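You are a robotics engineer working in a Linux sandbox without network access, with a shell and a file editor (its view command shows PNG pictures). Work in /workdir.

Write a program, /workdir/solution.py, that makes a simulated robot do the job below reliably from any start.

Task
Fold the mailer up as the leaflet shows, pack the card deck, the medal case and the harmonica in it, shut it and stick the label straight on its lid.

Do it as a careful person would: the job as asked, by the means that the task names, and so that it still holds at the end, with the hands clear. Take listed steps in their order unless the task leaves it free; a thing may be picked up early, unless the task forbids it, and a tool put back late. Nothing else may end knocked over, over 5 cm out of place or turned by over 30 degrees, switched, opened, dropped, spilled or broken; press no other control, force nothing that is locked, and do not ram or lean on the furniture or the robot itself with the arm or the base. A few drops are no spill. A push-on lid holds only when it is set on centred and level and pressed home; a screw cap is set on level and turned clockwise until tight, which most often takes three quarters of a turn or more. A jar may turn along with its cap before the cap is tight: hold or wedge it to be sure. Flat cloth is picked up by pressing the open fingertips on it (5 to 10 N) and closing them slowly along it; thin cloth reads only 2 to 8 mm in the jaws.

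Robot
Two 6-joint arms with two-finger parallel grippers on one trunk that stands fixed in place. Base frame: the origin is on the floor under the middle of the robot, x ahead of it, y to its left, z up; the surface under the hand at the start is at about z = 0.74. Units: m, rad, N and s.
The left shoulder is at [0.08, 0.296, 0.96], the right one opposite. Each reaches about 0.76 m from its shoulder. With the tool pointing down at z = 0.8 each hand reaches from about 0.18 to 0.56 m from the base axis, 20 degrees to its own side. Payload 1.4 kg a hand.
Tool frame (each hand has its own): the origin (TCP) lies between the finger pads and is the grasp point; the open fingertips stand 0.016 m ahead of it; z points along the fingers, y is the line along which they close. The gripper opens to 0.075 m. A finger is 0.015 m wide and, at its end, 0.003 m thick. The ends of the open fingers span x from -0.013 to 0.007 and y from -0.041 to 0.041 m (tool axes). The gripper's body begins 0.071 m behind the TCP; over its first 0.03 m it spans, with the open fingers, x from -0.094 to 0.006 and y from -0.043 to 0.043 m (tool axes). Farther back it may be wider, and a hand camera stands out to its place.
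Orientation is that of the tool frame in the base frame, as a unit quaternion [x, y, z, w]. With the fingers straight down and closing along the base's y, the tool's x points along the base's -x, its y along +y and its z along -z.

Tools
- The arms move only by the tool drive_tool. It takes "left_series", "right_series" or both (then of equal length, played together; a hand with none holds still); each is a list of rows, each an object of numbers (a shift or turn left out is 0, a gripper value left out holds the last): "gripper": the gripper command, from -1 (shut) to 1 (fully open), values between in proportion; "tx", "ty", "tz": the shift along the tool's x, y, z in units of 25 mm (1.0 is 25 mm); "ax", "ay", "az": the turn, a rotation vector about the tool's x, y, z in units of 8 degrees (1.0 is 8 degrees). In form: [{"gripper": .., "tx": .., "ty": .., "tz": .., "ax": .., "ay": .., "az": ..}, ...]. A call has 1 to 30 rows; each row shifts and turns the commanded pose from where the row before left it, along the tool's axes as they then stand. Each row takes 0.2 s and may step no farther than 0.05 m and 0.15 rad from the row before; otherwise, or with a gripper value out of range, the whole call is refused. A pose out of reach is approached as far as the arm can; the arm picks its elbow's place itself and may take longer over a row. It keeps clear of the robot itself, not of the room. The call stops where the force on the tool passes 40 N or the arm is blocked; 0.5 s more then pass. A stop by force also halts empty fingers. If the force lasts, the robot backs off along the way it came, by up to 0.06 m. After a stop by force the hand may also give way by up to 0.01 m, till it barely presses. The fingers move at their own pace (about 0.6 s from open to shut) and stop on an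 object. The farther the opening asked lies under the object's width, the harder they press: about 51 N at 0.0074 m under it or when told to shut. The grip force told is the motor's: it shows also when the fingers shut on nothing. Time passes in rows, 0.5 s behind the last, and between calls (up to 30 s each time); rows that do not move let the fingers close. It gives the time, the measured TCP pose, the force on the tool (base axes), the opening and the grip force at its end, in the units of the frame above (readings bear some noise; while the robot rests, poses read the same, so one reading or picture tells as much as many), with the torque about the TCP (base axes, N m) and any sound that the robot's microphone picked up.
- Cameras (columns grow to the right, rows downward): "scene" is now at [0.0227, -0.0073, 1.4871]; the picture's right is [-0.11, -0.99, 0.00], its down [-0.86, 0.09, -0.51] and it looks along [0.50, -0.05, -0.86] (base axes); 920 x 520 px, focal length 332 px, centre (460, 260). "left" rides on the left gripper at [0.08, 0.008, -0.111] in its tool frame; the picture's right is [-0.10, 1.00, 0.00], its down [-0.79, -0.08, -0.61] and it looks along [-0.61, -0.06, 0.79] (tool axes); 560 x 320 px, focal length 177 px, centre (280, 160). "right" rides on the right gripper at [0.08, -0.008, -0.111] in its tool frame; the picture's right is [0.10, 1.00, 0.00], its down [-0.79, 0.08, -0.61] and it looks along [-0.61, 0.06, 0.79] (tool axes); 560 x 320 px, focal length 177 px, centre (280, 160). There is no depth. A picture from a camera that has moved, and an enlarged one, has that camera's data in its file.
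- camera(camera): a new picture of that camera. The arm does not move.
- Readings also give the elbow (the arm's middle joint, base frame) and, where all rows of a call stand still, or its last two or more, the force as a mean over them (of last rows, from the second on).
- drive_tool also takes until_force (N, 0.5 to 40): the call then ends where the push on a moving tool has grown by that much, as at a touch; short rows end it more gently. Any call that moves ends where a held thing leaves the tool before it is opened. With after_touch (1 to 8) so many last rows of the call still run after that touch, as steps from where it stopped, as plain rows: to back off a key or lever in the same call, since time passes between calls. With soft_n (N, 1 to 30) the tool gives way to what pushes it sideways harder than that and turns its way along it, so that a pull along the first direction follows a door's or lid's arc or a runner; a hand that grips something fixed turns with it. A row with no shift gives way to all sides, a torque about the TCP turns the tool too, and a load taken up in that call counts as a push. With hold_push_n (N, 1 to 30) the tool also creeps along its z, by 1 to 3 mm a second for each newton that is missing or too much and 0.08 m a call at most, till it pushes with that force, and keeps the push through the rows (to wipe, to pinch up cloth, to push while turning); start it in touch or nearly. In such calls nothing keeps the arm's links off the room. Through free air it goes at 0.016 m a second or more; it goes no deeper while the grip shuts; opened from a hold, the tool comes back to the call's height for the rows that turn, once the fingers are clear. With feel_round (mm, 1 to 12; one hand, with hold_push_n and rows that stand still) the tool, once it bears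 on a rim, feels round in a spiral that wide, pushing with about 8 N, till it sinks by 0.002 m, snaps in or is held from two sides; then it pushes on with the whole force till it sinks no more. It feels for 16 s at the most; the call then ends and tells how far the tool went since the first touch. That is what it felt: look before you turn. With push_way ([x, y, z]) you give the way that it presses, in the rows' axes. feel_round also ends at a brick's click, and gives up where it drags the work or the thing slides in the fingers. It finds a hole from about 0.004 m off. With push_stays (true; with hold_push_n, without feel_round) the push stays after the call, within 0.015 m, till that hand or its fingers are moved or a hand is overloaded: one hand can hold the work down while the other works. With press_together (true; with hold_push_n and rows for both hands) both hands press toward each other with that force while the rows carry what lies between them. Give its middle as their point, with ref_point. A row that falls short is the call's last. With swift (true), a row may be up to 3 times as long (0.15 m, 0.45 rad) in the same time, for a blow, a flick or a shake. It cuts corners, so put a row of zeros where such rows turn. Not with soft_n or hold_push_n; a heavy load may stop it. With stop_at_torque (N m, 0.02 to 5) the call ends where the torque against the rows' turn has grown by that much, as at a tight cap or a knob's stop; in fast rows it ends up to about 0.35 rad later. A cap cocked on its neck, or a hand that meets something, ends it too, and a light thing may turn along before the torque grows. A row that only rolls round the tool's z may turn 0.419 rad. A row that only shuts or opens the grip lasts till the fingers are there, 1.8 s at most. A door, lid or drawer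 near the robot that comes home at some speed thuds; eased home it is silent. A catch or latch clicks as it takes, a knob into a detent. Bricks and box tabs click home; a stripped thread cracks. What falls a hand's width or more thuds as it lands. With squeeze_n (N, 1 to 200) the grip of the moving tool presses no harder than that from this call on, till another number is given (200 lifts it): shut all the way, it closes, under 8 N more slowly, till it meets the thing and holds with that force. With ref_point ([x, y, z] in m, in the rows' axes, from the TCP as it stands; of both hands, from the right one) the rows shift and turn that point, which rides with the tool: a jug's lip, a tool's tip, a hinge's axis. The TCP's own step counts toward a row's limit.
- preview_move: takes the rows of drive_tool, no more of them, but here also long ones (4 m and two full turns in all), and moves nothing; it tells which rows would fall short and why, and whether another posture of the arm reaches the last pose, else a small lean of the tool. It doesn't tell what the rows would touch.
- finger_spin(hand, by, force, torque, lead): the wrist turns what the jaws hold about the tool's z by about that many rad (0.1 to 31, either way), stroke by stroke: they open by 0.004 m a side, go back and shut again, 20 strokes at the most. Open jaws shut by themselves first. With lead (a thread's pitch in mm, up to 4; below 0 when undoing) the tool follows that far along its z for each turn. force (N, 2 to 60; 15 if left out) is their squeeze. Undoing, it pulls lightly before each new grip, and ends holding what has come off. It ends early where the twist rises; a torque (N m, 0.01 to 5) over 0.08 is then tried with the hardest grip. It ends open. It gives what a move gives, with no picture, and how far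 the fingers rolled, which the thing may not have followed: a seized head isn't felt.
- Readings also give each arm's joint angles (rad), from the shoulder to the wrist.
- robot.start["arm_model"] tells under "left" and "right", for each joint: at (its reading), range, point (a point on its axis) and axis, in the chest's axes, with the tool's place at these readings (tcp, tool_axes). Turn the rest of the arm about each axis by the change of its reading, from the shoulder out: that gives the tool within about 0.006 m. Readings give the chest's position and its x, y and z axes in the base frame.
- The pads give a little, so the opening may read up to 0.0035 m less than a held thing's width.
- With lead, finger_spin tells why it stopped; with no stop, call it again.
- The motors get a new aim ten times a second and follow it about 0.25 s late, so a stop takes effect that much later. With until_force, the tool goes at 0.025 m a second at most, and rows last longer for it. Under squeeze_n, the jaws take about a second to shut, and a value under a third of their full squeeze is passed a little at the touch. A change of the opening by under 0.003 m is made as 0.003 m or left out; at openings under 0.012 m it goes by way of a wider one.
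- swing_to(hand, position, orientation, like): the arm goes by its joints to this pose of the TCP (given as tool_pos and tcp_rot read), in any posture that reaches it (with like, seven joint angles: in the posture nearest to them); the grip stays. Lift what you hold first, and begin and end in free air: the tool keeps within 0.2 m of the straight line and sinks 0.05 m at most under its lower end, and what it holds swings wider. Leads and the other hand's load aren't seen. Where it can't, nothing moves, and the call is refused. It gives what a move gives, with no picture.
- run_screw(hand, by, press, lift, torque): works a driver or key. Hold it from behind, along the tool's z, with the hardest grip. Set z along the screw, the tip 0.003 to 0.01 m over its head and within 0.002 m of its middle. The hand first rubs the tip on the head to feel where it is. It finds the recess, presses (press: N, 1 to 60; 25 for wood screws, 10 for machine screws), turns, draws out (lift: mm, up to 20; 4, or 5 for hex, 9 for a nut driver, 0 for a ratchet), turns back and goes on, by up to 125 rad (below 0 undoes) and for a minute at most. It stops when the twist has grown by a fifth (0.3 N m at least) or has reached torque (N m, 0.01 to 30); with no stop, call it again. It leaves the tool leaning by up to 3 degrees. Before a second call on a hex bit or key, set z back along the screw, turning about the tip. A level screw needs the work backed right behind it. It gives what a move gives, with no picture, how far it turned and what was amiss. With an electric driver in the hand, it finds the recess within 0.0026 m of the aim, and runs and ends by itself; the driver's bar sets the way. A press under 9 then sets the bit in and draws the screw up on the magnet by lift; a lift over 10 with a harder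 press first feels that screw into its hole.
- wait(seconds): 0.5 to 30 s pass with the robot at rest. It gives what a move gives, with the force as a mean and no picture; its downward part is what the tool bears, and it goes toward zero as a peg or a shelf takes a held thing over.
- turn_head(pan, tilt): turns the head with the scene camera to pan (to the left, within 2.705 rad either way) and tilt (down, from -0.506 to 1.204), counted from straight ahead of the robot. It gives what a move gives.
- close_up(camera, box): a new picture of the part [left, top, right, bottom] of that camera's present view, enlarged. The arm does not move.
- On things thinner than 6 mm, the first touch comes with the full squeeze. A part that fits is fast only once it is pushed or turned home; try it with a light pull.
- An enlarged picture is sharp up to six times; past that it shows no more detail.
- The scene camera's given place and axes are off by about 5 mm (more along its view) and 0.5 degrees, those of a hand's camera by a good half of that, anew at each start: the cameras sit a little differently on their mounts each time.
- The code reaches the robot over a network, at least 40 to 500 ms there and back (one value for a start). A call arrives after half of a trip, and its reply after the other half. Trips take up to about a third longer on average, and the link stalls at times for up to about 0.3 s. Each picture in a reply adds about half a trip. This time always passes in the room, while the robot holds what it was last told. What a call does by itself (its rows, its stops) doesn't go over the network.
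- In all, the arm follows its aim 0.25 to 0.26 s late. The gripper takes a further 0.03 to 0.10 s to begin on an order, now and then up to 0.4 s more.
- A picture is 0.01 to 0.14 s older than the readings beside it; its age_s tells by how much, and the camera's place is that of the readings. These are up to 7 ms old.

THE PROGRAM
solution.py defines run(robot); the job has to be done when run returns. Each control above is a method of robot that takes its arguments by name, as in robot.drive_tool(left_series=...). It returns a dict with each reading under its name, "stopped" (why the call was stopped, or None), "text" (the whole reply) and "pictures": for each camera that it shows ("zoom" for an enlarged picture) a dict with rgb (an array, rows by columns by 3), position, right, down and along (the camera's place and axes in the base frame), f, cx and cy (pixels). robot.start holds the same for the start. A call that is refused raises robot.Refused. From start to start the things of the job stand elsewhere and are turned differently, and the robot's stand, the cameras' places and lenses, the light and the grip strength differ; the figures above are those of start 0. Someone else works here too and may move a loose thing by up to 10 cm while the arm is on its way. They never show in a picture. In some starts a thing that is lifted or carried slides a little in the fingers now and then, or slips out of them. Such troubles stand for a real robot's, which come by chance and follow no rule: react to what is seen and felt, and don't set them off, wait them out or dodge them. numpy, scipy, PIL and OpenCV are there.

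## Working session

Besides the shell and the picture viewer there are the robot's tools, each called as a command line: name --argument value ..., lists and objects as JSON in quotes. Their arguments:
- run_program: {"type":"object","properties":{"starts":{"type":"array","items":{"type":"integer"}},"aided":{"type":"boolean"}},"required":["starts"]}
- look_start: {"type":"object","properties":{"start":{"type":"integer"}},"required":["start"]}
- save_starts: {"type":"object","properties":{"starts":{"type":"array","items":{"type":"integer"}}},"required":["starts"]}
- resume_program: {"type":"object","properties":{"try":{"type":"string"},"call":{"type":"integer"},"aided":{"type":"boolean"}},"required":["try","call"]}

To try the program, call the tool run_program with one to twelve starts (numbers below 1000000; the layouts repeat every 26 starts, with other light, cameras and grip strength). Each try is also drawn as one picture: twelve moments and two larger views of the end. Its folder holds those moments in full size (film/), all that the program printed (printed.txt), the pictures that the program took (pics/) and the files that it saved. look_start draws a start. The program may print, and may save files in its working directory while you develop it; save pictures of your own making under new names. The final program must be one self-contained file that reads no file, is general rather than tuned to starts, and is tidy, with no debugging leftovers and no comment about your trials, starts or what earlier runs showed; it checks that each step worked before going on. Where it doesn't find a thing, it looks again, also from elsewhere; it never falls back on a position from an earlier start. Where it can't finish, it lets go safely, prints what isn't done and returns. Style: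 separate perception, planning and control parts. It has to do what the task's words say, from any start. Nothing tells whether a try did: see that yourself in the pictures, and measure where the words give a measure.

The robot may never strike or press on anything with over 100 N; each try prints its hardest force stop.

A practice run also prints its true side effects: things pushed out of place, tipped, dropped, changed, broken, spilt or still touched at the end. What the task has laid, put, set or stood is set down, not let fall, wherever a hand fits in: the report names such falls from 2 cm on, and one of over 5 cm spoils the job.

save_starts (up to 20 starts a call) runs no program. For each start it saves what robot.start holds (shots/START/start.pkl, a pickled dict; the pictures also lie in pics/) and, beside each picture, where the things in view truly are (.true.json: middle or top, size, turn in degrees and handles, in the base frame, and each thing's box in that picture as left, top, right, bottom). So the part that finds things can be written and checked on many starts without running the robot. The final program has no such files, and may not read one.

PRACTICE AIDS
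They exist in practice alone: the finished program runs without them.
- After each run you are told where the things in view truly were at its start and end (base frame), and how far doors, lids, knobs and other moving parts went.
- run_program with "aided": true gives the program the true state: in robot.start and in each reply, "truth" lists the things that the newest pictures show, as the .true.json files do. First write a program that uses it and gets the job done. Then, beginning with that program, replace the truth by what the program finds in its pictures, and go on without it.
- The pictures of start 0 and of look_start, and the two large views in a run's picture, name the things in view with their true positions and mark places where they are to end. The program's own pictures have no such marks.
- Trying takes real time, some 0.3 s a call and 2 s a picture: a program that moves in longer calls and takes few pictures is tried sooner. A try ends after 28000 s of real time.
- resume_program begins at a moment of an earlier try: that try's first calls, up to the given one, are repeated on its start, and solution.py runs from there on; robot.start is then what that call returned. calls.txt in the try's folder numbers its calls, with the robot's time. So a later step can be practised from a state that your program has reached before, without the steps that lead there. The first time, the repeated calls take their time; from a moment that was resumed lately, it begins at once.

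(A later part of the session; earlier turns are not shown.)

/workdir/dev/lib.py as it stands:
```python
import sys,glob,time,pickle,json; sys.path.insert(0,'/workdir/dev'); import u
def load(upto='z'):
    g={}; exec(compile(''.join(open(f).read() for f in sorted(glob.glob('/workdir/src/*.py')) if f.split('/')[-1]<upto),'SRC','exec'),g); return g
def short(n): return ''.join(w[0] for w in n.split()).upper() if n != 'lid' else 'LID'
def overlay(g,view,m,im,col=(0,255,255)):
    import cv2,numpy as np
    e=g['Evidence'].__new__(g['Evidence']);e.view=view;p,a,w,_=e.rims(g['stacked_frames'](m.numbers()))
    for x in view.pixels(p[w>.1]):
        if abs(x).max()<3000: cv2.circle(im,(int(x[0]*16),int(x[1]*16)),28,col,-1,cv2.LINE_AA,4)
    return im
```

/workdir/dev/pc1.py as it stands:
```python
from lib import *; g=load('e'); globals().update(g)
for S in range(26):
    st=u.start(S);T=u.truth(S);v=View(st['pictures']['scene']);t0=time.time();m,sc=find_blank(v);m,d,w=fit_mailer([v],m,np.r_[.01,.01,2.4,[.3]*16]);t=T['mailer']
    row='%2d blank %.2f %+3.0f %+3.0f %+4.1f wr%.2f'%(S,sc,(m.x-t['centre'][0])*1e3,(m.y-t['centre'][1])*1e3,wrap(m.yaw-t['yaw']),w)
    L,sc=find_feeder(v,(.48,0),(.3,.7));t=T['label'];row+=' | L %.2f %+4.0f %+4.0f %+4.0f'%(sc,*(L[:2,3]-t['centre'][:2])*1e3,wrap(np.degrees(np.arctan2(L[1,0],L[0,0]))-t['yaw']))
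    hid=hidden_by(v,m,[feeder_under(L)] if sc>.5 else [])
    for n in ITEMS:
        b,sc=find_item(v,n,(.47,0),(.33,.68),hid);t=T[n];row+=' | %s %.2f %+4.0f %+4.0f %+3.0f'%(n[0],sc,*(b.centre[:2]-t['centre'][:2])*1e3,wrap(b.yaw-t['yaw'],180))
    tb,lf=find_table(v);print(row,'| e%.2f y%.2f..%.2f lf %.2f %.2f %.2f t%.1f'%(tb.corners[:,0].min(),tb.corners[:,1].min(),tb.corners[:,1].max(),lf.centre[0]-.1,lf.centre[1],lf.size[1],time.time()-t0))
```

View /workdir/dev/t.png

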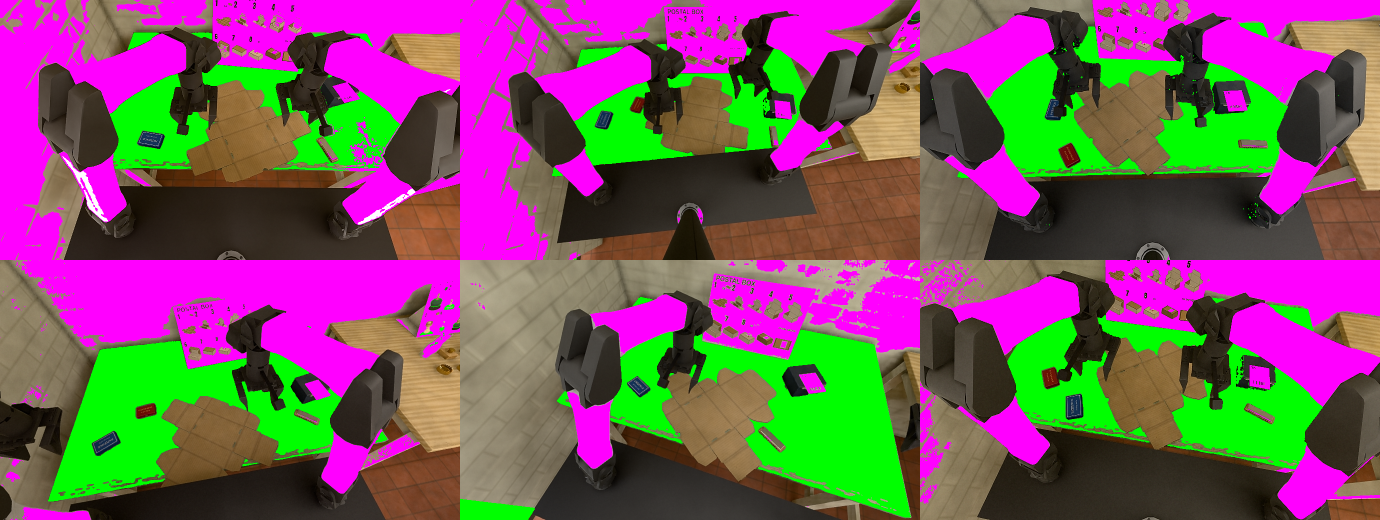

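```bash
cd /workdir/dev && python3 pc1.py
```

```text
 0 blank 0.73  -5  -0 -0.2 wr0.76 | L 0.57   -4   -3   +0 | c 0.68   -4   -1  -1 | m 0.26 -210  -48 +26 | h 0.88   -4   +1  +0 | e0.30 y-0.65..0.64 lf 0.56 -0.43 0.29 t1.4
 1 blank 0.81  -7 +12 -0.4 wr0.63 | L 0.20   -8   +9   +2 | c 0.77   -4  +13  -1 | m 0.77   -6  +12  +0 | h 0.88   -7  +11  +0 | e0.25 y-0.63..0.66 lf 0.80 -0.08 0.40 t1.4
 2 blank 0.68  +9  -4 +0.1 wr0.49 | L 0.61   +4   -5   -0 | c 0.83   +8   -4  +0 | m 0.26 -177 +114 +89 | h 0.84   +5   -4  +0 | e0.26 y-0.70..0.51 lf 0.85 0.00 0.60 t1.3
 3 blank 0.68  +9 -10 -0.6 wr0.71 | L 0.66   +4  -12   -1 | c 0.79  +13   +2  -1 | m 0.77  +12   -1  -3 | h 0.77   +4  -10  -1 | e0.19 y-0.71..0.60 lf 0.56 0.35 0.38 t1.3
 4 blank 0.73  -5  -3 -0.4 wr0.46 | L 0.00 +169 +186 -106 | c 0.64   -4   -7  -1 | m 0.83   -2   -6  -2 | h 0.87   -8   -3  -1 | e0.19 y-0.75..0.54 lf 0.80 -0.22 0.50 t1.3
 5 blank 0.75  +8  +1 -0.1 wr0.49 | L 0.00 +119 +188 +120 | c 0.75   +8   +2  +1 | m 0.59   +8   +6  +2 | h 0.86  +11   +2  +0 | e0.22 y-0.75..0.50 lf 0.85 0.00 0.60 t1.3
 6 blank 0.75  +4 -11 +0.4 wr0.48 | L 0.77   +7  -14   -0 | c 0.49   +4   -7  +1 | m 0.84   +4   -7  +0 | h 0.91   +4  -15  +0 | e0.21 y-0.58..0.68 lf 0.76 0.05 0.36 t1.2
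 7 blank 0.68  -5  -4 -0.4 wr0.65 | L 0.74   -7   -7   +0 | c 0.74   -6   -6  +0 | m 0.79   -7   -4  -1 | h 0.89   -7   -7  +0 | e0.20 y-0.62..0.59 lf 0.74 -0.07 0.33 t1.3
 8 blank 0.71  -5  -6 -0.5 wr0.54 | L 0.08  -64 -270  -46 | c 0.43   +0  -11  -3 | m 0.72   -1   -8  -3 | h 0.84   -9   -2  +0 | e0.25 y-0.56..0.68 lf 0.81 0.11 0.43 t1.3
 9 blank 0.74  -3 -11 +1.4 wr0.26 | L 0.79   +6  -11   -0 | c 0.66   -3   -4  +1 | m 0.29 -196 +102 -54 | h 0.86   +2  -10  +0 | e0.26 y-0.62..0.56 lf 0.81 0.01 0.43 t1.3
10 blank 0.64  +9  -3 +0.5 wr0.46 | L 0.00   +9   -3 +179 | c 0.61   +7   -4  +0 | m 0.66  +10  -10  +6 | h 0.89   +9   -5  +0 | e0.20 y-0.55..0.75 lf 0.56 -0.30 0.41 t1.2
11 blank 0.56  +0  +4 +0.3 wr0.72 | L 0.00 +113 +426  +54 | c 0.81   -2   +2  +0 | m 0.28 -329 +142 +71 | h 0.90   +2   +4  +0 | e0.25 y-0.63..0.64 lf 0.56 -0.43 0.26 t1.3
12 blank 0.69  +6  -0 -0.7 wr0.52 | L 0.41 +189 +428  -94 | c 0.55   +9   +1  -2 | m 0.26 -117 +113 +34 | h 0.83   +6   -4  +0 | e0.22 y-0.57..0.69 lf 0.85 0.00 0.60 t1.3
13 blank 0.69  -8  -4 +0.1 wr0.52 | L 0.67   -8   -6   +0 | c 0.79   -6   -2  +0 | m 0.78   -7   -1  +0 | h 0.90   -9   -6  +0 | e0.20 y-0.56..0.69 lf 0.85 0.00 0.60 t1.3
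14 blank 0.71  +6  -2 +0.2 wr0.53 | L 0.32   +5   -6   +2 | c 0.57   +6   +1  -1 | m 0.42   +2   +4  -8 | h 0.74   +5   -5  +1 | e0.26 y-0.70..0.60 lf 0.85 0.00 0.60 t1.2
15 blank 0.81  -6  -7 -0.3 wr0.70 | L 0.29   -4   -7   +1 | c 0.71   -7   -2  +1 | m 0.73   -7   -2  +1 | h 0.91   -6   -7  +0 | e0.19 y-0.61..0.69 lf 0.81 -0.07 0.49 t1.3
16 blank 0.66  -1 +15 -0.0 wr0.52 | L 0.68   -1  +14   -0 | c 0.70   -3  +16  +0 | m 0.79   -1  +17  +1 | h 0.77   -1  +16  -1 | e0.21 y-0.62..0.58 lf 0.85 0.00 0.60 t1.2
17 blank 0.66  +5  +9 +1.2 wr0.51 | L 0.00 +278 +190  +63 | c 0.76   -0   +8  +1 | m 0.81   -0   +9  +2 | h 0.57   +8   +4  +0 | e0.25 y-0.64..0.60 lf 0.79 -0.07 0.32 t1.2
18 blank 0.70  +8  +6 +0.0 wr0.33 | L 0.83  +10   +4   -2 | c 0.54   +6  +11  +3 | m 0.81   +6   +8  +1 | h 0.44 +204  +79 +27 | e0.21 y-0.69..0.61 lf 0.85 0.00 0.60 t1.2
19 blank 0.66  -2  -4 -0.3 wr0.70 | L 0.36   -5   +1   +0 | c 0.76   -3   -3  -1 | m 0.75   -3   -3  +0 | h 0.83   -2   -4  +2 | e0.19 y-0.57..0.64 lf 0.85 0.00 0.60 t1.2
20 blank 0.71  -5 +10 -0.0 wr0.42 | L 0.72   -8  +15   -1 | c 0.71   -4  +10  +1 | m 0.79   -6  +11  -2 | h 0.56   -6  +17  +0 | e0.19 y-0.68..0.56 lf 0.85 0.00 0.60 t1.2
21 blank 0.60  +9  +5 +0.9 wr0.72 | L 0.03 -232 -265 +154 | c 0.74   +6   +1  +2 | m 0.30   -3   -8 -27 | h 0.83  +11   +0  -1 | e0.26 y-0.55..0.75 lf 0.56 -0.30 0.41 t1.2
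22 blank 0.70  +2  +4 +0.2 wr0.42 | L 0.80   +5   +4   -0 | c 0.75   +4   +5  -1 | m 0.81   +4   +6  +0 | h 0.83   +5   +6  -1 | e0.22 y-0.60..0.61 lf 0.78 -0.04 0.31 t1.2
23 blank 0.70  +2  -2 +0.1 wr0.61 | L 0.75   +0   +0   +0 | c 0.68   +4   +1  +0 | m 0.76   +3   +3  -1 | h 0.89   +1   +1  +0 | e0.21 y-0.64..0.62 lf 0.85 0.00 0.60 t1.2
24 blank 0.80  +6  +8 +0.1 wr0.40 | L 0.00 +106 +233  +78 | c 0.62   +6   +5  +0 | m 0.83   +6   +4  +0 | h 0.57   +4  +10  +1 | e0.26 y-0.69..0.60 lf 0.83 -0.04 0.48 t1.3
25 blank 0.54  -3  +2 +0.1 wr0.75 | L 0.82   -2   +2   +0 | c 0.69   -1   +5  +0 | m 0.78   -2   +4  +2 | h 0.56   -3   +2  +0 | e0.20 y-0.64..0.63 lf 0.56 -0.40 0.40 t1.2
```

```bash
cd /workdir && cat exp/prim.py exp/walls1.py exp/walls2.py
```

```text
YIELD = 1.2
def scoop(m, crease, panel, edge, steps, camera, tilt=0, opening=.04, moment=.22, skew=0):
    """steps: (angle, lean, depth, axial force)"""
    path = []; P = PANELS[crease]; inward = -(m.frames()[P.parent][:3, :3] @ P.outward)
    for angle, lean, depth, axial in steps:
        F = m.folded({crease: angle}).frames(); T = F[panel]; R = F[crease][:3, :3]
        corner = place(T, [*edge, -CARD / 2]); along, normal = R @ P.outward, R @ EZ
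        lever = (corner - place(F[crease], P.hinge)) @ along
        z = leaning(inward, lean); A = turned(normal, skew) @ aimed(z, camera) @ turned(EY, -tilt)
        tip = corner + z * depth if lean + angle < 90 else corner - along * depth
        path.append(Waypoint(A, tip, fingertip(A, -inward, opening) + EX * .005 * np.clip(tilt / 10, -1, 1), opening, normal * moment * min(1, angle / 14) / lever - along * axial))
    return path
def ramp(rows, step=8):
    rows = np.array(rows, float); a = np.linspace(rows[0, 0], rows[-1, 0], int(abs(rows[-1, 0] - rows[0, 0]) / step) + 2)
    return np.array([np.interp(a, rows[:, 0], rows[:, j]) for j in range(rows.shape[1])]).T

def poking(hand, points, lean=20):
    out = unit((points - hand.arm.base) * [1, 1, 0])
    return aimed(leaning(out, lean), -out)

def plan_drag(room, m, goal, edge_x=.2):
    turn = wrap(goal.yaw - m.yaw); n = int(max(abs(turn) / 5, np.hypot(goal.x - m.x, goal.y - m.y) / .02)) + 1
    stages = [m.moved(m.x + (goal.x - m.x) * t, m.y + (goal.y - m.y) * t, m.yaw + turn * t) for t in np.linspace(0, 1, n + 1)]
    grid = np.array([(x, y, 0) for x in np.arange(-.225, .23, .045) for y in np.arange(-.12, .31, .04)])
    F = m.frames(); flat = [k for k in PANELS if F[k][2, 2] > .998 and F[k][2, 3] < TABLE_Z + .02]
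    spots = grid[np.min([PANELS[k].outside(grid) for k in flat], 0) < -.014]
    tracks = np.stack([place(s.pose, spots) for s in stages], 1)
    lasts, wrists = {}, {}
    for side, hand in room.hands.items():
        A = poking(hand, tracks); q, slack = hand.arm.reach(frame(A, tracks - A @ TIP).reshape(-1, 4, 4))
        q = q.reshape(len(spots), -1, 6); ok = (slack.reshape(len(spots), -1) > .3) & (tracks[..., 0] > edge_x + .015)
        for k, s in enumerate(stages):
            live = ok[:, :k + 1].all(1)
            if live.any():
                g = room.gaps(side, q[live, k], 0, mailer=s, skip=flat + ['arm']); g.pop('table')
                ok[live, k] = np.min([np.minimum(*p) for p in g.values()], 0) > .015
        lasts[side] = np.cumprod(ok, 1).sum(1) - 1; wrists[side] = q
    pairs = [(min(lasts['left'][i], lasts['right'][j]), np.linalg.norm(spots[i] - spots[j]), i, j) for i in range(len(spots)) for j in range(len(spots))]
    for last, span, i, j in sorted((p for p in pairs if p[0] > 0 and p[1] > .28), key=lambda p: (-p[0], -p[1])):
        if all(np.minimum(*room.gaps('left', wrists['left'][i, k], 0, skip=['mailer'], other=(wrists['right'][j, k], 0))['arm']) > .035 for k in (0, last // 2, last)):
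            return {'left': tracks[i, :last + 1], 'right': tracks[j, :last + 1]}, last == n

def drag(b, goal, N=8, mu=.55):
    for attempt in range(6):
        m = b.m
        if np.hypot(m.x - goal.x, m.y - goal.y) < .015 and abs(wrap(m.yaw - goal.yaw)) < 6: return
        tracks, whole = plan_drag(b.room, m, goal)
        log('   check drag', whole, {s: (np.round(t[0], 2), np.round(t[-1], 2)) for s, t in tracks.items()})
        W = {s: [Waypoint(poking(b.hands[s], p), p, opening=0, force=-N * EZ + mu * N * d) for p, d in zip(t, unit(np.r_[[[0, 0, 0]], np.diff(t, axis=0)]))] for s, t in tracks.items()}
        for s in SIDES: b.travel(s, W[s][0].but(.025 * EZ, force=0 * EZ))
        b.c.follow(.008, **{s: [W[s][0].but(force=0 * EZ), W[s][0]] for s in SIDES})
        for s in SIDES: b.st(s, 'down')
        b.c.follow(.012, **W)
        for s in SIDES: b.st(s, 'dragged')
        b.c.follow(.008, **{s: [W[s][-1].but(force=-N * EZ), W[s][-1].but(force=0 * EZ), W[s][-1].but(.04 * EZ, force=0 * EZ)] for s in SIDES})
        b.look('drag')
        if 'DRY' in globals(): b.room.mailer = m.moved(goal.x, goal.y, goal.yaw); return

def park(b, side):
    p = np.array([.25, .33 * -SIGN[side], .92]); h = b.hands[side]
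    b.travel(side, Waypoint(poking(h, p, 10), p))
def press(b, side, w):
    free = w.but(force=0 * EZ); b.travel(side, free.but(-.025 * w.axes[:, 2])); b.c.move(side, free, w, pace=.012); b.st(side, 'hold')
def release(b, side, back=.04):
    h = b.hands[side]; w = h.goal.but(target=place(h.pose, h.goal.point), force=0 * EZ)
    b.c.move(side, w.but(.003 * EZ), w.but(-back * w.axes[:, 2]), pace=.012)
def assume(b, **a):
    if 'DRY' in globals(): b.room.mailer = b.m.folded({k.replace('_', ' '): v for k, v in a.items()})
def dry_look(b):
    if 'DRY' in globals(): b.look = lambda *a, **k: None

def flat_panels(m): 
    F = m.frames(); return [k for k in PANELS if F[k][2, 2] > .998 and F[k][2, 3] < TABLE_Z + .02]
def plan_hold(room, side, spots, states, others=(), N=20):
    arm = room.hands[side].arm
    A = np.array([aimed(leaning(turned(EZ, d) @ EX, l), turned(EZ, d + r) @ EX) for l in (10, 20, 30, 40) for d in range(0, 360, 20) for r in range(0, 360, 30)])
    A, P = np.tile(A, (len(spots), 1, 1)), np.repeat(spots, len(A), 0)
    q, slack = arm.reach(frame(A, P - A @ TIP)); keep = slack > .15; A, P, q, slack = A[keep], P[keep], q[keep], slack[keep]
    give = -arm.jacobian(q, TIP)[:, 2] / JOINT_STIFFNESS; F = np.minimum(N, .2 / abs(give).max(1)); qc = q + give * F[:, None]
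    score = np.minimum(np.minimum(slack, arm.solve(arm.tool(qc))[1]) * .08, .025)
    def tighten(gaps):
        nonlocal A, P, q, qc, score, F
        for name, (f, r) in gaps.items(): score = np.minimum(score, r if name == 'table' else np.minimum(f + .008, r))
        keep = np.argsort(-score - F * .0005)[:max(60, len(score) // 2)]; A, P, q, qc, score, F = A[keep], P[keep], q[keep], qc[keep], score[keep], F[keep]
    tighten(room.gaps(side, q, 0, skip=['mailer', 'arm']))
    g = room.gaps(side, qc, 0, skip=['mailer', 'arm']); tighten({k: g[k] for k in ('platform', 'trunk')})
    for s in states: tighten({'m': room.gaps(side, q, 0, mailer=s, skip=flat_panels(s) + ['arm'])['mailer']})
    for o in others:
        tighten({'a': room.gaps(side, q, 0, skip=['mailer'], other=o)['arm']}); tighten({'a': room.gaps(side, qc, 0, skip=['mailer'], other=o)['arm']})
    k = np.argmax(score + F * .0005 - .004 * A[:, 2, 2] - .001 * abs(q[:, 5]))
    log('   check holdplan', side, len(A), 'score %.3f F %.0f' % (score[k], F[k]), np.round(A[k][:, 2], 2), np.round(q[k], 2), mm(place(inverse(states[0].pose), P[k])))
    if score[k] < .015: log('   check   why', {n: mm(np.min(v)) for n, v in room.gaps(side, qc[k], 0, skip=['mailer', 'arm']).items() if n in ('platform', 'trunk')}, [mm(room.gaps(side, q[k], 0, mailer=s, skip=flat_panels(s) + ['arm'])['mailer']).tolist() for s in states], [[mm(np.min(room.gaps(side, x[k], 0, skip=['mailer'], other=o)['arm'])) for x in (q, qc)] for o in others])
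    return Waypoint(A[k], P[k], opening=0, force=-F[k] * EZ)
def postures(b, side, path, n=5):
    path = [path[int(i)] for i in np.linspace(0, len(path) - 1, n)]; q, push = b.hands[side].motor_aims(path)
    return [(a, w.opening or 0) for a, w in zip(q + push, path)]

def flick(b, P, path, out, N=0, pace=.01, gap=.006):
    c = b.c; w = path[0].but(force=0 * EZ); h = b.hands[P]; N = np.linalg.norm(path[0].force); push = unit(path[0].force)
    b.travel(P, w.but(out * gap + .012 * EZ))
    c.move(P, w.but(out * gap), w.but(out * gap, force=-3 * EZ), pace=.006)
    dz = -h.miss()[2] * EZ; w = w.but(dz)
    c.move(P, w.but(force=-3 * EZ + push * 5.5), w.but(force=-.5 * EZ + push * N), pace=.006); b.st(P, 'push')
    dz = dz - out * (h.miss() @ out)
    c.move(P, *[p.but(dz) for p in path[1:]], pace=pace); b.st(P, 'lift')
    return dz

def shove(m, crease, panel, rows, camera, step=5, moment=.22):
    """Shut fingers on the outer face. rows: angle, lean, tilt, x, y (edge point), depth, share of the moment"""
    path, states = [], []; P = PANELS[crease]; inward = -(m.frames()[P.parent][:3, :3] @ P.outward)
    for angle, lean, tilt, x, y, depth, share in ramp(rows, step):
        s = m.folded({crease: angle}); F = s.frames(); T = F[panel]; R = F[crease][:3, :3]
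        corner = place(T, [x, y, -CARD / 2]); along, normal = R @ P.outward, R @ EZ
        A = aimed(leaning(inward, lean), camera) @ turned(EY, -tilt)
        tip = corner + leaning(inward, lean - 17) * depth if lean - 17 + angle < 90 else corner - along * depth
        lever = (tip - place(F[crease], P.hinge)) @ along
        path.append(Waypoint(A, tip, fingertip(A, inward, .006) + EX * .005 * np.clip(tilt / 10, -1, 1), 0, normal * moment * share / lever)); states.append(s)
    return path, states

def stroke(m, crease, panel, edge, rows, camera, step=4, opening=.04, moment=.22):
    """rows: angle, lean, depth, axial, tilt, skew"""
    return [scoop(m, crease, panel, edge, [s[:4]], camera, s[4], opening, moment, s[5])[0] for s in ramp(rows, step)]
def slack_off(b, P, way):
    w = b.hands[P].goal.but(force=0 * EZ); b.c.move(P, w, w.but(way), pace=.015)
def edge_height(m, panel, E): return place(m.frames()[panel], [*E, -CARD / 2])[2] - TABLE_Z
def lift_path(m, crease, panel, E, rows, cam, side=0, step=4, opening=.04):
    return [w.but(force=w.force + m.way(1, 0, 0) * side * r[3]) for w, r in zip(stroke(m, crease, panel, E, rows, cam, step, opening), ramp(rows, step))]
def back_off(b, P, path, out):
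    back = [w.but(force=0 * EZ) for w in path[::-1]][:int(len(path) * .7):2]
    b.c.move(P, *back, back[-1].but(out * .03 + .03 * EZ), pace=.02)
def raise_wall(b, crease, P, panel, E, camera, tilt, skew, N, spots, top, side=0):
    m0 = b.m
    c = b.c; H = OTHER[P]; s = np.sign(E[1]); see = dict(half=.2, at=(0, .04 * s + .03, .06)); key = crease.replace(' ', '_')
    for attempt in range(6):
        m = b.m; a = m.angles[crease]; out = m.way(0, s, 0); cam = m.way(*camera); h = edge_height(m, panel, E)
        if a > 25: break
        assert abs(m.yaw - m0.yaw) < 5 and attempt < 4
        flat = h < .009; d = 0 if flat else min(.016, (h - .003) * 1.1); lean = 10 if flat else 24
        rows = [(a, lean, d, N, tilt, skew), (max(a + 5, 20), lean, d, N, tilt, skew), (35, 24, d, N * .8, tilt, skew), (45, 28, d, N * .5, tilt, skew), (62, 28, .018, 0, tilt, skew * .8), (top, 28, .018, 0, tilt, skew * .3)]
        path = lift_path(m, crease, panel, E, rows, cam, side); log('--- raise', crease, flat); b.check(P, *path)
        if attempt == 0 and spots: press(b, H, plan_hold(b.room, H, [m.point(*p, .0015) for p in spots], [m.folded({crease: x}) for x in np.linspace(top, a, 4)], postures(b, P, path), 18))
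        if flat: flick(b, P, path, out, N)
        else:
            w = path[0].but(force=0 * EZ); b.travel(P, w.but(out * .025 + .003 * EZ)); c.move(P, w.but(out * .012), w); b.st(P, 'under')
            c.move(P, *path, pace=.012); b.st(P, 'end')
        b.look(**see); b.st(H); back_off(b, P, path, out); b.look('rest', **see, need={crease: 35}); assume(b, **{key: top * .55 - 5})
    if spots: release(b, H)
    b.save(crease[:4] + 'up')
def overfold(b, crease, P, panel, camera, rows, spots):
    c = b.c; H = OTHER[P]; s = np.sign(rows[0][4]); see = dict(half=.2, at=(0, .04 * s + .03, .06)); key = crease.replace(' ', '_')
    m = b.m; a = m.angles[crease]; out = m.way(0, s, 0); top = rows[-1][0]
    path, states = shove(m, crease, panel, [(a, *rows[0][1:])] + [r for r in rows[1:] if r[0] > a + 5], m.way(*camera))
    log('--- over', crease); b.check2(P, path, states)
    if spots: press(b, H, plan_hold(b.room, H, [m.point(*p, .0015) for p in spots], [m.folded({crease: x}) for x in np.linspace(top, a, 4)], postures(b, P, path), 16))
    w = path[0].but(force=0 * EZ); b.travel(P, w.but(out * .025 + .003 * EZ)); c.move(P, w); b.st(P, 'under')
    c.move(P, *path, pace=.015); b.st(P, 'end'); c.wait(20); b.st(H); back_off(b, P, path, out); release(b, H)
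    b.look('rest', **see, need={crease: 88}); assume(b, **{key: 88}); b.save(crease[:4] + 'over')

def pinch_way(m, side, x, tilt, camera, depth=.012, force=0):
    F = m.frames()['front wall']; A = aimed(F[:3, 1], m.way(camera, 0, 0)) @ turned(EY, -tilt)
    return Waypoint(A, place(F, [x, -.1315 + depth, 0]), 0 * EZ, 0, -force * EZ)
def plan_pinch(b, side, states, others=None, xs=(.03, .05, .07)):
    best = None; s = SIGN[side]
    for x in xs:
        for camera in (s, -s):
            for tilt in (-30, -15, 0, 15, 30, 40):
                score = .03
                for m in states:
                    w = pinch_way(m, side, s * x, tilt, camera, force=10); q, slack = b.hands[side].arm.reach(w.pose)
                    qc = sum(b.hands[side].motor_aims([w]))[0]
                    g = b.room.gaps(side, q, .03, mailer=m, skip=['arm', 'front wall'])
                    score = min(score, slack * .08, min(min(v) for v in g.values()), *(b.room.robot_margin(side, a, others or []) for a in (q, qc)))
                score += .0001 * tilt * camera * s + .05 * x
                if best is None or score > best[0]: best = (score, s * x, tilt, camera)
    log('   check pinch', side, best); return best[1:]
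def pinch(b, side, grip, upright=88, force=10):
    m = b.m; w = pinch_way(m, side, *grip).but(opening=.03)
    b.travel(side, w.but(-.045 * w.axes[:, 2])); b.c.move(side, w, pace=.012); b.c.move(side, *[w.but(opening=0)] * 4)
    b.room.mailer = m = m.folded({'front wall': upright}); b.c.move(side, pinch_way(m, side, *grip), pinch_way(m, side, *grip, force=force), pace=.01); b.st(side, 'pinch')
def unpinch(b, side):
    h = b.hands[side]; w = h.goal.but(force=0 * EZ); b.c.move(side, w, *[w.but(opening=.03)] * 3, w.but(-.05 * w.axes[:, 2], opening=.03), pace=.012)
def slide_box(b, side, grip, goal):
    m = b.m; turn = wrap(goal[2] - m.yaw); n = int(max(abs(turn) / 4, np.hypot(goal[0] - m.x, goal[1] - m.y) / .015)) + 1
    stages = [m.moved(m.x + (goal[0] - m.x) * t, m.y + (goal[1] - m.y) * t, m.yaw + turn * t) for t in np.linspace(0, 1, n + 1)]
    b.c.move(side, *[pinch_way(s, side, *grip) for s in stages], pace=.012); b.room.mailer = stages[-1]
def sweep(m, crease, at, angles, moment, rest=None, extra=lambda a: {}):
    out = []; P = PANELS[crease]; rest = angles[0] if rest is None else rest
    for a in angles:
        s = m.folded({crease: a, **extra(a)}); F = s.frames()[crease]; lever = (np.array([*at, 0]) - P.hinge) @ P.outward
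        out.append(Touch(place(F, [*at, -CARD / 2]), F[:3, 2], F[:3, 2] * moment / lever * np.clip((a - rest) / 25, 0, 1), s))
    return out
def fold_ear(b, name, top=135, hold=10):
    P = name.split()[0]; m = b.m; wall = PANELS[name].parent; a = m.angles[name]; sy = 1 if wall == 'back wall' else -1
    w0 = m.angles[wall]; extra = (lambda x: {wall: np.interp(x, [0, 90, 140], [w0, w0 + 3, w0 + 4])}) if sy > 0 else (lambda x: {})
    T = sweep(m, name, (SIGN[P] * .139, sy * .074), np.r_[a - 18, np.linspace(a, top, 19)], .075, a - 5, extra); T[0].mailer = m
< truncated lines 196-226 >
....45}; total = lambda: b.m.angles[top] + b.m.angles[inner]
    for k in range(3):
        a = total(); m = b.m
        if a > 25: break
        h = edge_height(m, inner, (s * .2487, 0)); flat = h < .008; d = 0 if flat else min(.016, h - .003); lean = 12 if flat else 24; N = 4.5
        path, st = stroke2(m, sh, inner, .2487, [(a, lean, 0, 0, 0, d, N, 0), (a + 22, lean, 0, 0, 0, d, N, 1), (45, 26, 0, 0, 0, d, N * .6, 1), (62, 28, 0, 0, 0, .016, 1.5, 1), (105, 28, 0, 0, 0, .016, 1, 1)], cam, .04, .11, 4)
        b.check2(P, path, st, 'flick'); play_stroke(b, P, path, out, flat, 0, see); assume(b, **{top: 25, inner: 20})
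    a = total(); m = b.m
    path, st = stroke2(m, sh, inner, .2487, [(a, 35, 0, 0, 0, .018, 0, 0), (80, 32, 0, 0, 0, .018, 0, .8), (150, 28, 0, 0, 0, .022, 0, 1.2), (182, 25, 0, 0, 0, .025, 0, 2)], cam, 0, .11)
    b.check2(P, path, st, 'prefold'); play_stroke(b, P, path, out, False, 20, see); assume(b, **{top: 58, inner: 48})
def side_raise(b, P):
    s = SIGN[P]; m = b.m; out = m.way(s, 0, 0); cam = m.way(0, -1, 0); see = dict(half=.13, at=(s * .12, 0, .03)); outer = P + ' outer wall'
    path, st = stroke2(m, {outer: 1}, outer, .176, [(0, 45, 15, 0, 0, 0, 3, 0), (14, 45, 15, 0, 0, 0, 3, 1), (40, 45, 20, 0, 0, .004, 2, 1), (62, 45, 25, 0, 0, .018, 0, 1), (90, 40, 25, 0, 0, .018, 0, 1.3), (91, 40, 25, 0, 0, .018, 0, 2)], cam, 0, .13)
    b.check2(P, path, st, 'outer'); play_stroke(b, P, path, out, False, 15, see); assume(b, **{outer: 50})

def side_state(m, P, theta, phi): return m.folded({P + ' outer wall': theta, P + ' wall top': phi * .5, P + ' inner wall': phi * .5})
def side_stroke(m, P, rows, y=0, tilt=26, opening=.026):
    """rows: theta+phi, theta, lean, depth, axial, normal force"""
    s = SIGN[P]; inward = m.way(-s, 0, 0); cam = m.way(0, -1, 0); path, states = [], []
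    for alpha, theta, lean, depth, axial, f in ramp(rows, 4):
        st = side_state(m, P, theta, alpha - theta); T = st.frames()[P + ' inner wall']
        corner = place(T, [s * .2487, y, -CARD / 2]); along = T[:3, 0] * s
        tip = corner + leaning(inward, lean) * depth if lean + alpha < 90 else corner - along * depth
        A = aimed(leaning(inward, lean), cam) @ turned(EY, -tilt)
        path.append(Waypoint(A, tip, fingertip(A, -inward, opening) + EX * .005 * np.clip(tilt / 10, -1, 1), opening, T[:3, 2] * f - along * axial)); states.append(st)
    return path, states
def side_up(b, P, top=215):
    s = SIGN[P]; see = dict(half=.13, at=(s * .11, 0, .04)); inner = P + ' inner wall'
    for k in range(3):
        m = b.m; out = m.way(s, 0, 0); th = m.angles[P + ' outer wall']; a = th + m.angles[P + ' wall top'] + m.angles[inner]
        if a > 95: return
        h = edge_height(m, inner, (s * .2487, 0)); flat = h < .008; d = 0 if flat else min(.016, h - .003); lean = 10 if flat else 24; N = 4.5
        rows = [(a, th, lean, d, N, 0)] + [r for r in [(25, 12, lean, d, N, 1), (45, 27, 24, d, N * .5, 1), (62, 43, 28, .018, 0, 1.1), (110, 90, 28, .018, 0, 1.3), (130, 90, 28, .018, 0, 2), (180, 90, 25, .022, 0, 2.2), (top, 90, 18, .025, -1, 2.5)] if r[0] > a + 5]
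        path, st = side_stroke(m, P, rows); b.check2(P, path, st, 'side'); b.check(P, *path)
        n = len(path) * 4 // 10
        if flat: dz = flick(b, P, path[:n], out)
        else:
            w = path[0].but(force=0 * EZ); b.travel(P, w.but(out * .02 + .005 * EZ)); b.c.move(P, w.but(out * .008), w); b.c.move(P, *path[:n], pace=.012)
        b.look('part', **see)
        for part in np.array_split(np.arange(n, len(path)), 4):
            b.c.move(P, *[path[i] for i in part], pace=.012); b.st(P, 'nom %d' % sum(st[part[-1]].angles[P + x] for x in (' outer wall', ' wall top', ' inner wall'))); b.look(**see)
        b.c.wait(15); b.st(OTHER[P])
        back = [w.but(force=0 * EZ) for w in path[::-1]][:int(len(path) * .5):2]
        b.c.move(P, *back, back[-1].but(out * .03 + .03 * EZ), pace=.02); b.look('rest', **see)
        if 'DRY' in globals(): b.room.mailer = side_state(m, P, 48, 68)
def nut_path(m, P, theta0, phi0, y=.005, tilt=26):
    s = SIGN[P]; inward = m.way(-s, 0, 0); cam = m.way(0, -1, 0); path, states = [], []
    def add(st, outer, lean, opening):
        A = aimed(leaning(inward, lean), cam) @ turned(EY, -tilt)
        path.append(Waypoint(A, outer, fingertip(A, -inward, opening), opening)); states.append(st)
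    for alpha, theta, gap, lift in ramp([(theta0 + phi0, theta0, .005, .007), (theta0 + phi0 + 8, theta0 + 8, 0, .007), (90 + phi0, 90, -.002, .006), (210, 90, -.002, 0)], 8):
        st = side_state(m, P, theta, alpha - theta); F = st.frames()
        outer = place(F[P + ' outer wall'], [s * .148, y, -CARD / 2 - gap]); inner = place(F[P + ' inner wall'], [s * .215, y, -CARD / 2 - lift])
        d = inner - outer; add(st, outer, min(62, np.degrees(np.arctan2(d[2], d @ inward))), np.linalg.norm(d))
    for phi, z in ((130, .046), (140, .038), (150, .03), (158, .022), (165, .018)):
        d = np.radians(180 - phi); add(side_state(m, P, 90, phi), m.point(s * .098, y, z), 0, .0084 + (.074 - z) * np.tan(d) + .0015 / np.cos(d))
    return path, states
def nutcrack(b, P):
    s = SIGN[P]; m = b.m; see = dict(half=.13, at=(s * .11, 0, .04))
    path, st = nut_path(m, P, m.angles[P + ' outer wall'], m.angles[P + ' wall top'] + m.angles[P + ' inner wall'])
    b.check2(P, path, st, 'nut'); b.check(P, *path); log('   check', [(int(w.opening * 1e3), int(np.degrees(np.arccos(-w.axes[2, 2])))) for w in path])
    b.travel(P, path[0].but(-.045 * path[0].axes[:, 2]))
    for part in np.array_split(np.arange(len(path)), 6):
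        b.c.move(P, *[path[i] for i in part], pace=.008); b.st(P, 'nom %d' % sum(st[part[-1]].angles[P + x] for x in (' outer wall', ' wall top', ' inner wall'))); b.look(**see)
        if b.m.angles[P + ' wall top'] < 25 and 'DRY' not in globals(): return
    w = path[-1].but(point=TIP, target=place(path[-1].pose, TIP))
    b.c.move(P, *[w.but(opening=.004)] * 5); b.st(P, 'squeezed'); b.look(**see)
    b.c.move(P, *[w.but(opening=.013)] * 3); b.st(P, 'loose'); b.look(**see)
    b.c.move(P, *[w.but(opening=.035)] * 3, w.but(-.07 * w.axes[:, 2], opening=.035)); b.look('rest', **see)

def side_stroke2(m, P, rows, y=0, tilt=26):
    """rows: alpha, theta, top, lean, depth, axial, normal force, opening"""
    s = SIGN[P]; inward = m.way(-s, 0, 0); cam = m.way(0, -1, 0); path, states = [], []
    for alpha, theta, top, lean, depth, axial, f, opening in ramp(rows, 4):
        st = m.folded({P + ' outer wall': theta, P + ' wall top': top, P + ' inner wall': alpha - theta - top}); T = st.frames()[P + ' inner wall']
        corner = place(T, [s * .2487, y, -CARD / 2]); along = T[:3, 0] * s
        tip = corner + leaning(inward, lean) * depth if lean + alpha < 90 else corner - along * depth
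        A = aimed(leaning(inward, lean), cam) @ turned(EY, -tilt); opening = round(opening / .004) * .004
        point = fingertip(A, -inward, opening + .006 * np.clip((alpha + lean - 150) / 60, 0, 1)) + EX * .005 * np.clip(tilt / 10, -1, 1)
        path.append(Waypoint(A, tip, point, opening, T[:3, 2] * f - along * axial)); states.append(st)
    return path, states
def total(m, P): return sum(m.angles[P + x] for x in (' outer wall', ' wall top', ' inner wall'))
def side_roll(b, P):
    s = SIGN[P]; see = dict(half=.13, at=(s * .11, 0, .04)); inner = P + ' inner wall'
    for k in range(4):
        m = b.m; out = m.way(s, 0, 0); th = m.angles[P + ' outer wall']; a = total(m, P)
        h = edge_height(m, inner, (s * .2487, 0)); flat = h < .008; d = 0 if flat else min(.016, h - .003); lean = 10 if flat else 24; N = 5
        rows = [(a, th, m.angles[P + ' wall top'], lean, d, N, 0, .048)] + [r for r in [(25, 13, 6, lean, d, N, 1, .048), (45, 30, 8, 24, d + .005, N * .5, 1, .048), (62, 48, 8, 28, .042, 0, 1.3, .048), (104, 90, 8, 28, .042, 0, 1.5, .048), (120, 90, 20, 28, .042, 0, 4, .048), (188, 90, 86, 20, .042, 0, 5, .048),
            (205, 90, 88, 10, .042, -1, 5, .04), (230, 90, 88, -5, .04, -2, 5, .016), (255, 90, 86, -10, .03, -2, 5, .008), (270, 90, 90, -18, .025, -3, 6, .004)] if r[0] > a + 5]
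        path, st = side_stroke2(m, P, rows); b.check2(P, path, st, 'side'); b.check(P, *path)
        A = np.array([total(x, P) for x in st]); n = np.argmax(A > 50)
        if flat: dz = flick(b, P, path[:n], out)
        else:
            w = path[0].but(force=0 * EZ); b.travel(P, w.but(out * .02 + .005 * EZ)); b.c.move(P, w.but(out * .008), w); b.c.move(P, *path[:n + 1], pace=.012)
        b.look('part', **see, need={inner: 5})
        if total(b.m, P) > 25 or 'DRY' in globals(): break
    for upto in (120, 155, 188, 205, 230, 245, 258, 271):
        k = np.sum(A <= upto); b.c.move(P, *path[n:k], pace=.012); n = k; b.st(P, 'nom %d' % upto); b.look(**see)
        if upto == 188: b.c.wait(10); b.save('flat')
    w = path[-1]
    for f in (9, 12):
        b.c.move(P, w.but(force=out * f - EZ * f * .7)); b.st(P, 'force'); b.look(**see)
    b.st(OTHER[P]); w = w.but(force=0 * EZ)
    b.c.move(P, w, w.but(-out * .02), w.but(-out * .03 + .07 * EZ), pace=.012); b.look('rest', **see)
def straighten(b, P='left', hold=10):
    m = b.m; a = m.angles['back wall']; s = SIGN[P]; out = m.way(0, 1, 0)
    path, states = shove(m, 'back wall', P + ' lid wing', [(a - 8, 20, 30, s * .115, .23, .02, 0), (97, 20, 30, s * .115, .23, .02, .5)], m.way(s, 0, 0))
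    b.check2(P, path, states); b.check(P, *path); b.travel(P, path[0]); b.c.move(P, *path, pace=.012); b.st(P, 'upright'); b.look(half=.2, at=(0, .06, .08), need={'back wall': 95})
    b.c.wait(hold); b.c.move(P, *[w.but(force=0 * EZ) for w in path[::-1]], pace=.012); b.look('rest', half=.2, at=(0, .06, .08), need={'back wall': 85})
def straighten(b, P='left', hold=10):
    m = b.m; a = m.angles['back wall']; s = SIGN[P]; best = (None, -9)
    for panel, at in (('back wall', (.085, .1)), ('back wall', (.085, .12)), (P + ' lid wing', (.11, .16)), (P + ' lid wing', (.135, .19))):
        T = []
        for x in np.linspace(a - 10, 97, 7):
            st = m.folded({'back wall': x}); F = st.frames()[panel]
            T.append(Touch(place(F, [s * at[0], at[1], -CARD / 2]), F[:3, 2], F[:3, 2] * .08 / (at[1] - .059) * np.clip((x - a) / 15, 0, 1), st))
        path, margin = plan_pokes(b.room, P, T, keys=2); log('   check', panel, at, margin, path and np.round(inverse(m.pose)[:3, :3] @ path[0].axes[:, 2], 1))
        if margin > best[1]: best = (path, margin)
    path = best[0]; b.check(P, *path); b.travel(P, path[0]); b.c.move(P, *path, pace=.012); b.st(P, 'upright'); b.look(half=.2, at=(0, .06, .08), need={'back wall': 95})
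    b.c.wait(hold); b.c.move(P, *[w.but(force=0 * EZ) for w in path[::-1]], pace=.012); b.look('rest', half=.2, at=(0, .06, .08), need={'back wall': 85})
def straighten(b, P='left', hold=10):
    m = b.m; s = SIGN[P]; ear = P + ' back ear'
    def grip(wall, angle, opening):
        F = m.folded({'back wall': wall, ear: angle}).frames()[ear]
        return Waypoint(aimed(-F[:3, 1], F[:3, 0] * s) @ turned(EY, -36), place(F, [s * .132, .113, 0]), 0 * EZ, opening)
    w = grip(m.angles['back wall'], m.angles[ear], .026); end = grip(93, 92, 0); b.check(P, w, end)
    b.travel(P, w.but(-.04 * w.axes[:, 2])); b.c.move(P, w, *[w.but(opening=0)] * 3, end.but(force=m.way(0, -1, -1) * 1.5), pace=.01); b.st(P, 'upright'); b.look(half=.2, at=(0, .06, .08), need={'back wall': 95})
    b.c.wait(hold); w = grip(85, 88, 0); b.c.move(P, w, *[w.but(opening=.026)] * 3, w.but(-.05 * w.axes[:, 2], opening=.026), pace=.012); b.look('rest', half=.2, at=(0, .06, .08), need={'back wall': 85})
def plan_back_push(b, P, top=92, moment=.3):
    m = b.m; a = m.angles['back wall']; s = SIGN[P]; best = (None, -9)
    for panel, at in (('back wall', (.085, .1)), ('back wall', (.085, .12)), (P + ' back ear', (.11, .11)), (P + ' lid wing', (.11, .16))):
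        T = []
        for x in np.linspace(a - 12, top, 7):
            st = m.folded({'back wall': x}); F = st.frames()[panel]
            T.append(Touch(place(F, [s * at[0], at[1], -CARD / 2]), F[:3, 2], F[:3, 2] * moment / (at[1] - .059) * np.clip((x - a) / 8, 0, 1), st))
        path, margin = plan_pokes(b.room, P, T, keys=2); log('   check', panel, at, margin, path and np.round(inverse(m.pose)[:3, :3] @ path[0].axes[:, 2], 1))
        if margin > best[1]: best = (path, margin)
    return best[0]
def run(robot):
    b = Lab(robot, CAL12); c = b.c; dry_look(b)
    A = ('back wall', 'left', 'left lid wing', (-.104, .234), (-1, 0, 0), 33, 24)
    raise_wall(b, *A, 5, [(-.04, -.02), (-.02, -.03), (0, -.04), (-.04, -.045)], 90, .36)
    overfold(b, *A[:3], A[4], [(0, 32, 30, -.104, .234, .018, 0), (80, 32, 30, -.104, .234, .018, .8), (100, 32, 25, -.1, .234, .022, 1), (130, 28, 15, -.07, .234, .08, 1.3), (168, 20, 5, -.07, .234, .085, 1.6)], [(.19, 0), (.21, 0), (.19, .03)])
    if b.m.angles['back wall'] < 75 or b.m.angles['lid'] > 12: return
    raise_wall(b, 'front wall', 'right', 'front wall', (.07, -.1315), (1, 0, 0), 26, 0, 7, [(-.08, 0), (-.06, -.02), (-.08, -.015), (-.08, -.03)], 80)
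    if b.m.angles['front wall'] < 25: return
    overfold(b, 'front wall', 'right', 'front wall', (1, 0, 0), [(0, 35, 0, .03, -.1315, .018, 0), (80, 32, 0, .03, -.1315, .016, .8), (165, 28, 0, .03, -.1315, .014, 1.6)], [(-.165, .03), (-.19, 0), (-.21, 0)])
    park(b, 'left'); park(b, 'right'); b.look('all'); b.save('walls')
def run(robot):
    b = Lab(robot, CAL12); c = b.c; dry_look(b); m = b.m
    rows = [(30, 35, 0, .04, -.1315, .018, 0), (80, 32, 0, .04, -.1315, .016, .8), (140, 30, 0, .04, -.1315, .014, 1.4), (142, 30, 0, .04, -.1315, .014, 2.5)]
    path, states = shove(m, 'front wall', 'front wall', rows, m.way(1, 0, 0))
    park(b, 'right')
    hold = plan_hold(b.room, 'left', [m.point(x, y, .0015) for x in (-.02, 0) for y in (.03, .045)], states[::-7], postures(b, 'right', path), 18)
    press(b, 'left', hold.but(force=hold.force + m.way(0, -1, 0) * 2))
    raise_wall(b, 'front wall', 'right', 'front wall', (.04, -.1315), (1, 0, 0), 0, 0, 6.5, None, 85)
    overfold(b, 'front wall', 'right', 'front wall', (1, 0, 0), rows, None)
    if b.m.angles['front wall'] < 70: return
    overfold(b, 'back wall', 'left', 'left lid wing', (-1, 0, 0), [(0, 32, 30, -.104, .234, .018, 0), (80, 32, 30, -.104, .234, .018, .8), (98, 32, 25, -.1, .234, .022, 1), (122, 30, 15, -.06, .234, .116, 1.1), (140, 22, 5, -.05, .234, .116, 1.4), (142, 22, 5, -.05, .234, .116, 2.3)], [(.19, 0), (.21, 0), (.19, .03)])
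    if b.m.angles['back wall'] < 75 or b.m.angles['lid'] > 12: return
    park(b, 'left'); b.look('all'); b.save('walls')
    goal = (.40, .035, -90); grip = plan_pinch(b, 'right', [b.m, b.m.moved(*goal)]); pinch(b, 'right', grip, force=0); slide_box(b, 'right', grip, goal)
    b.c.move('right', pinch_way(b.m, 'right', *grip, force=10)); b.st('right', 'held'); b.look('turned'); b.save('turned')
    fold_ear(b, 'left front ear'); b.save('ear1'); fold_ear(b, 'left back ear'); b.save('ear2')
```

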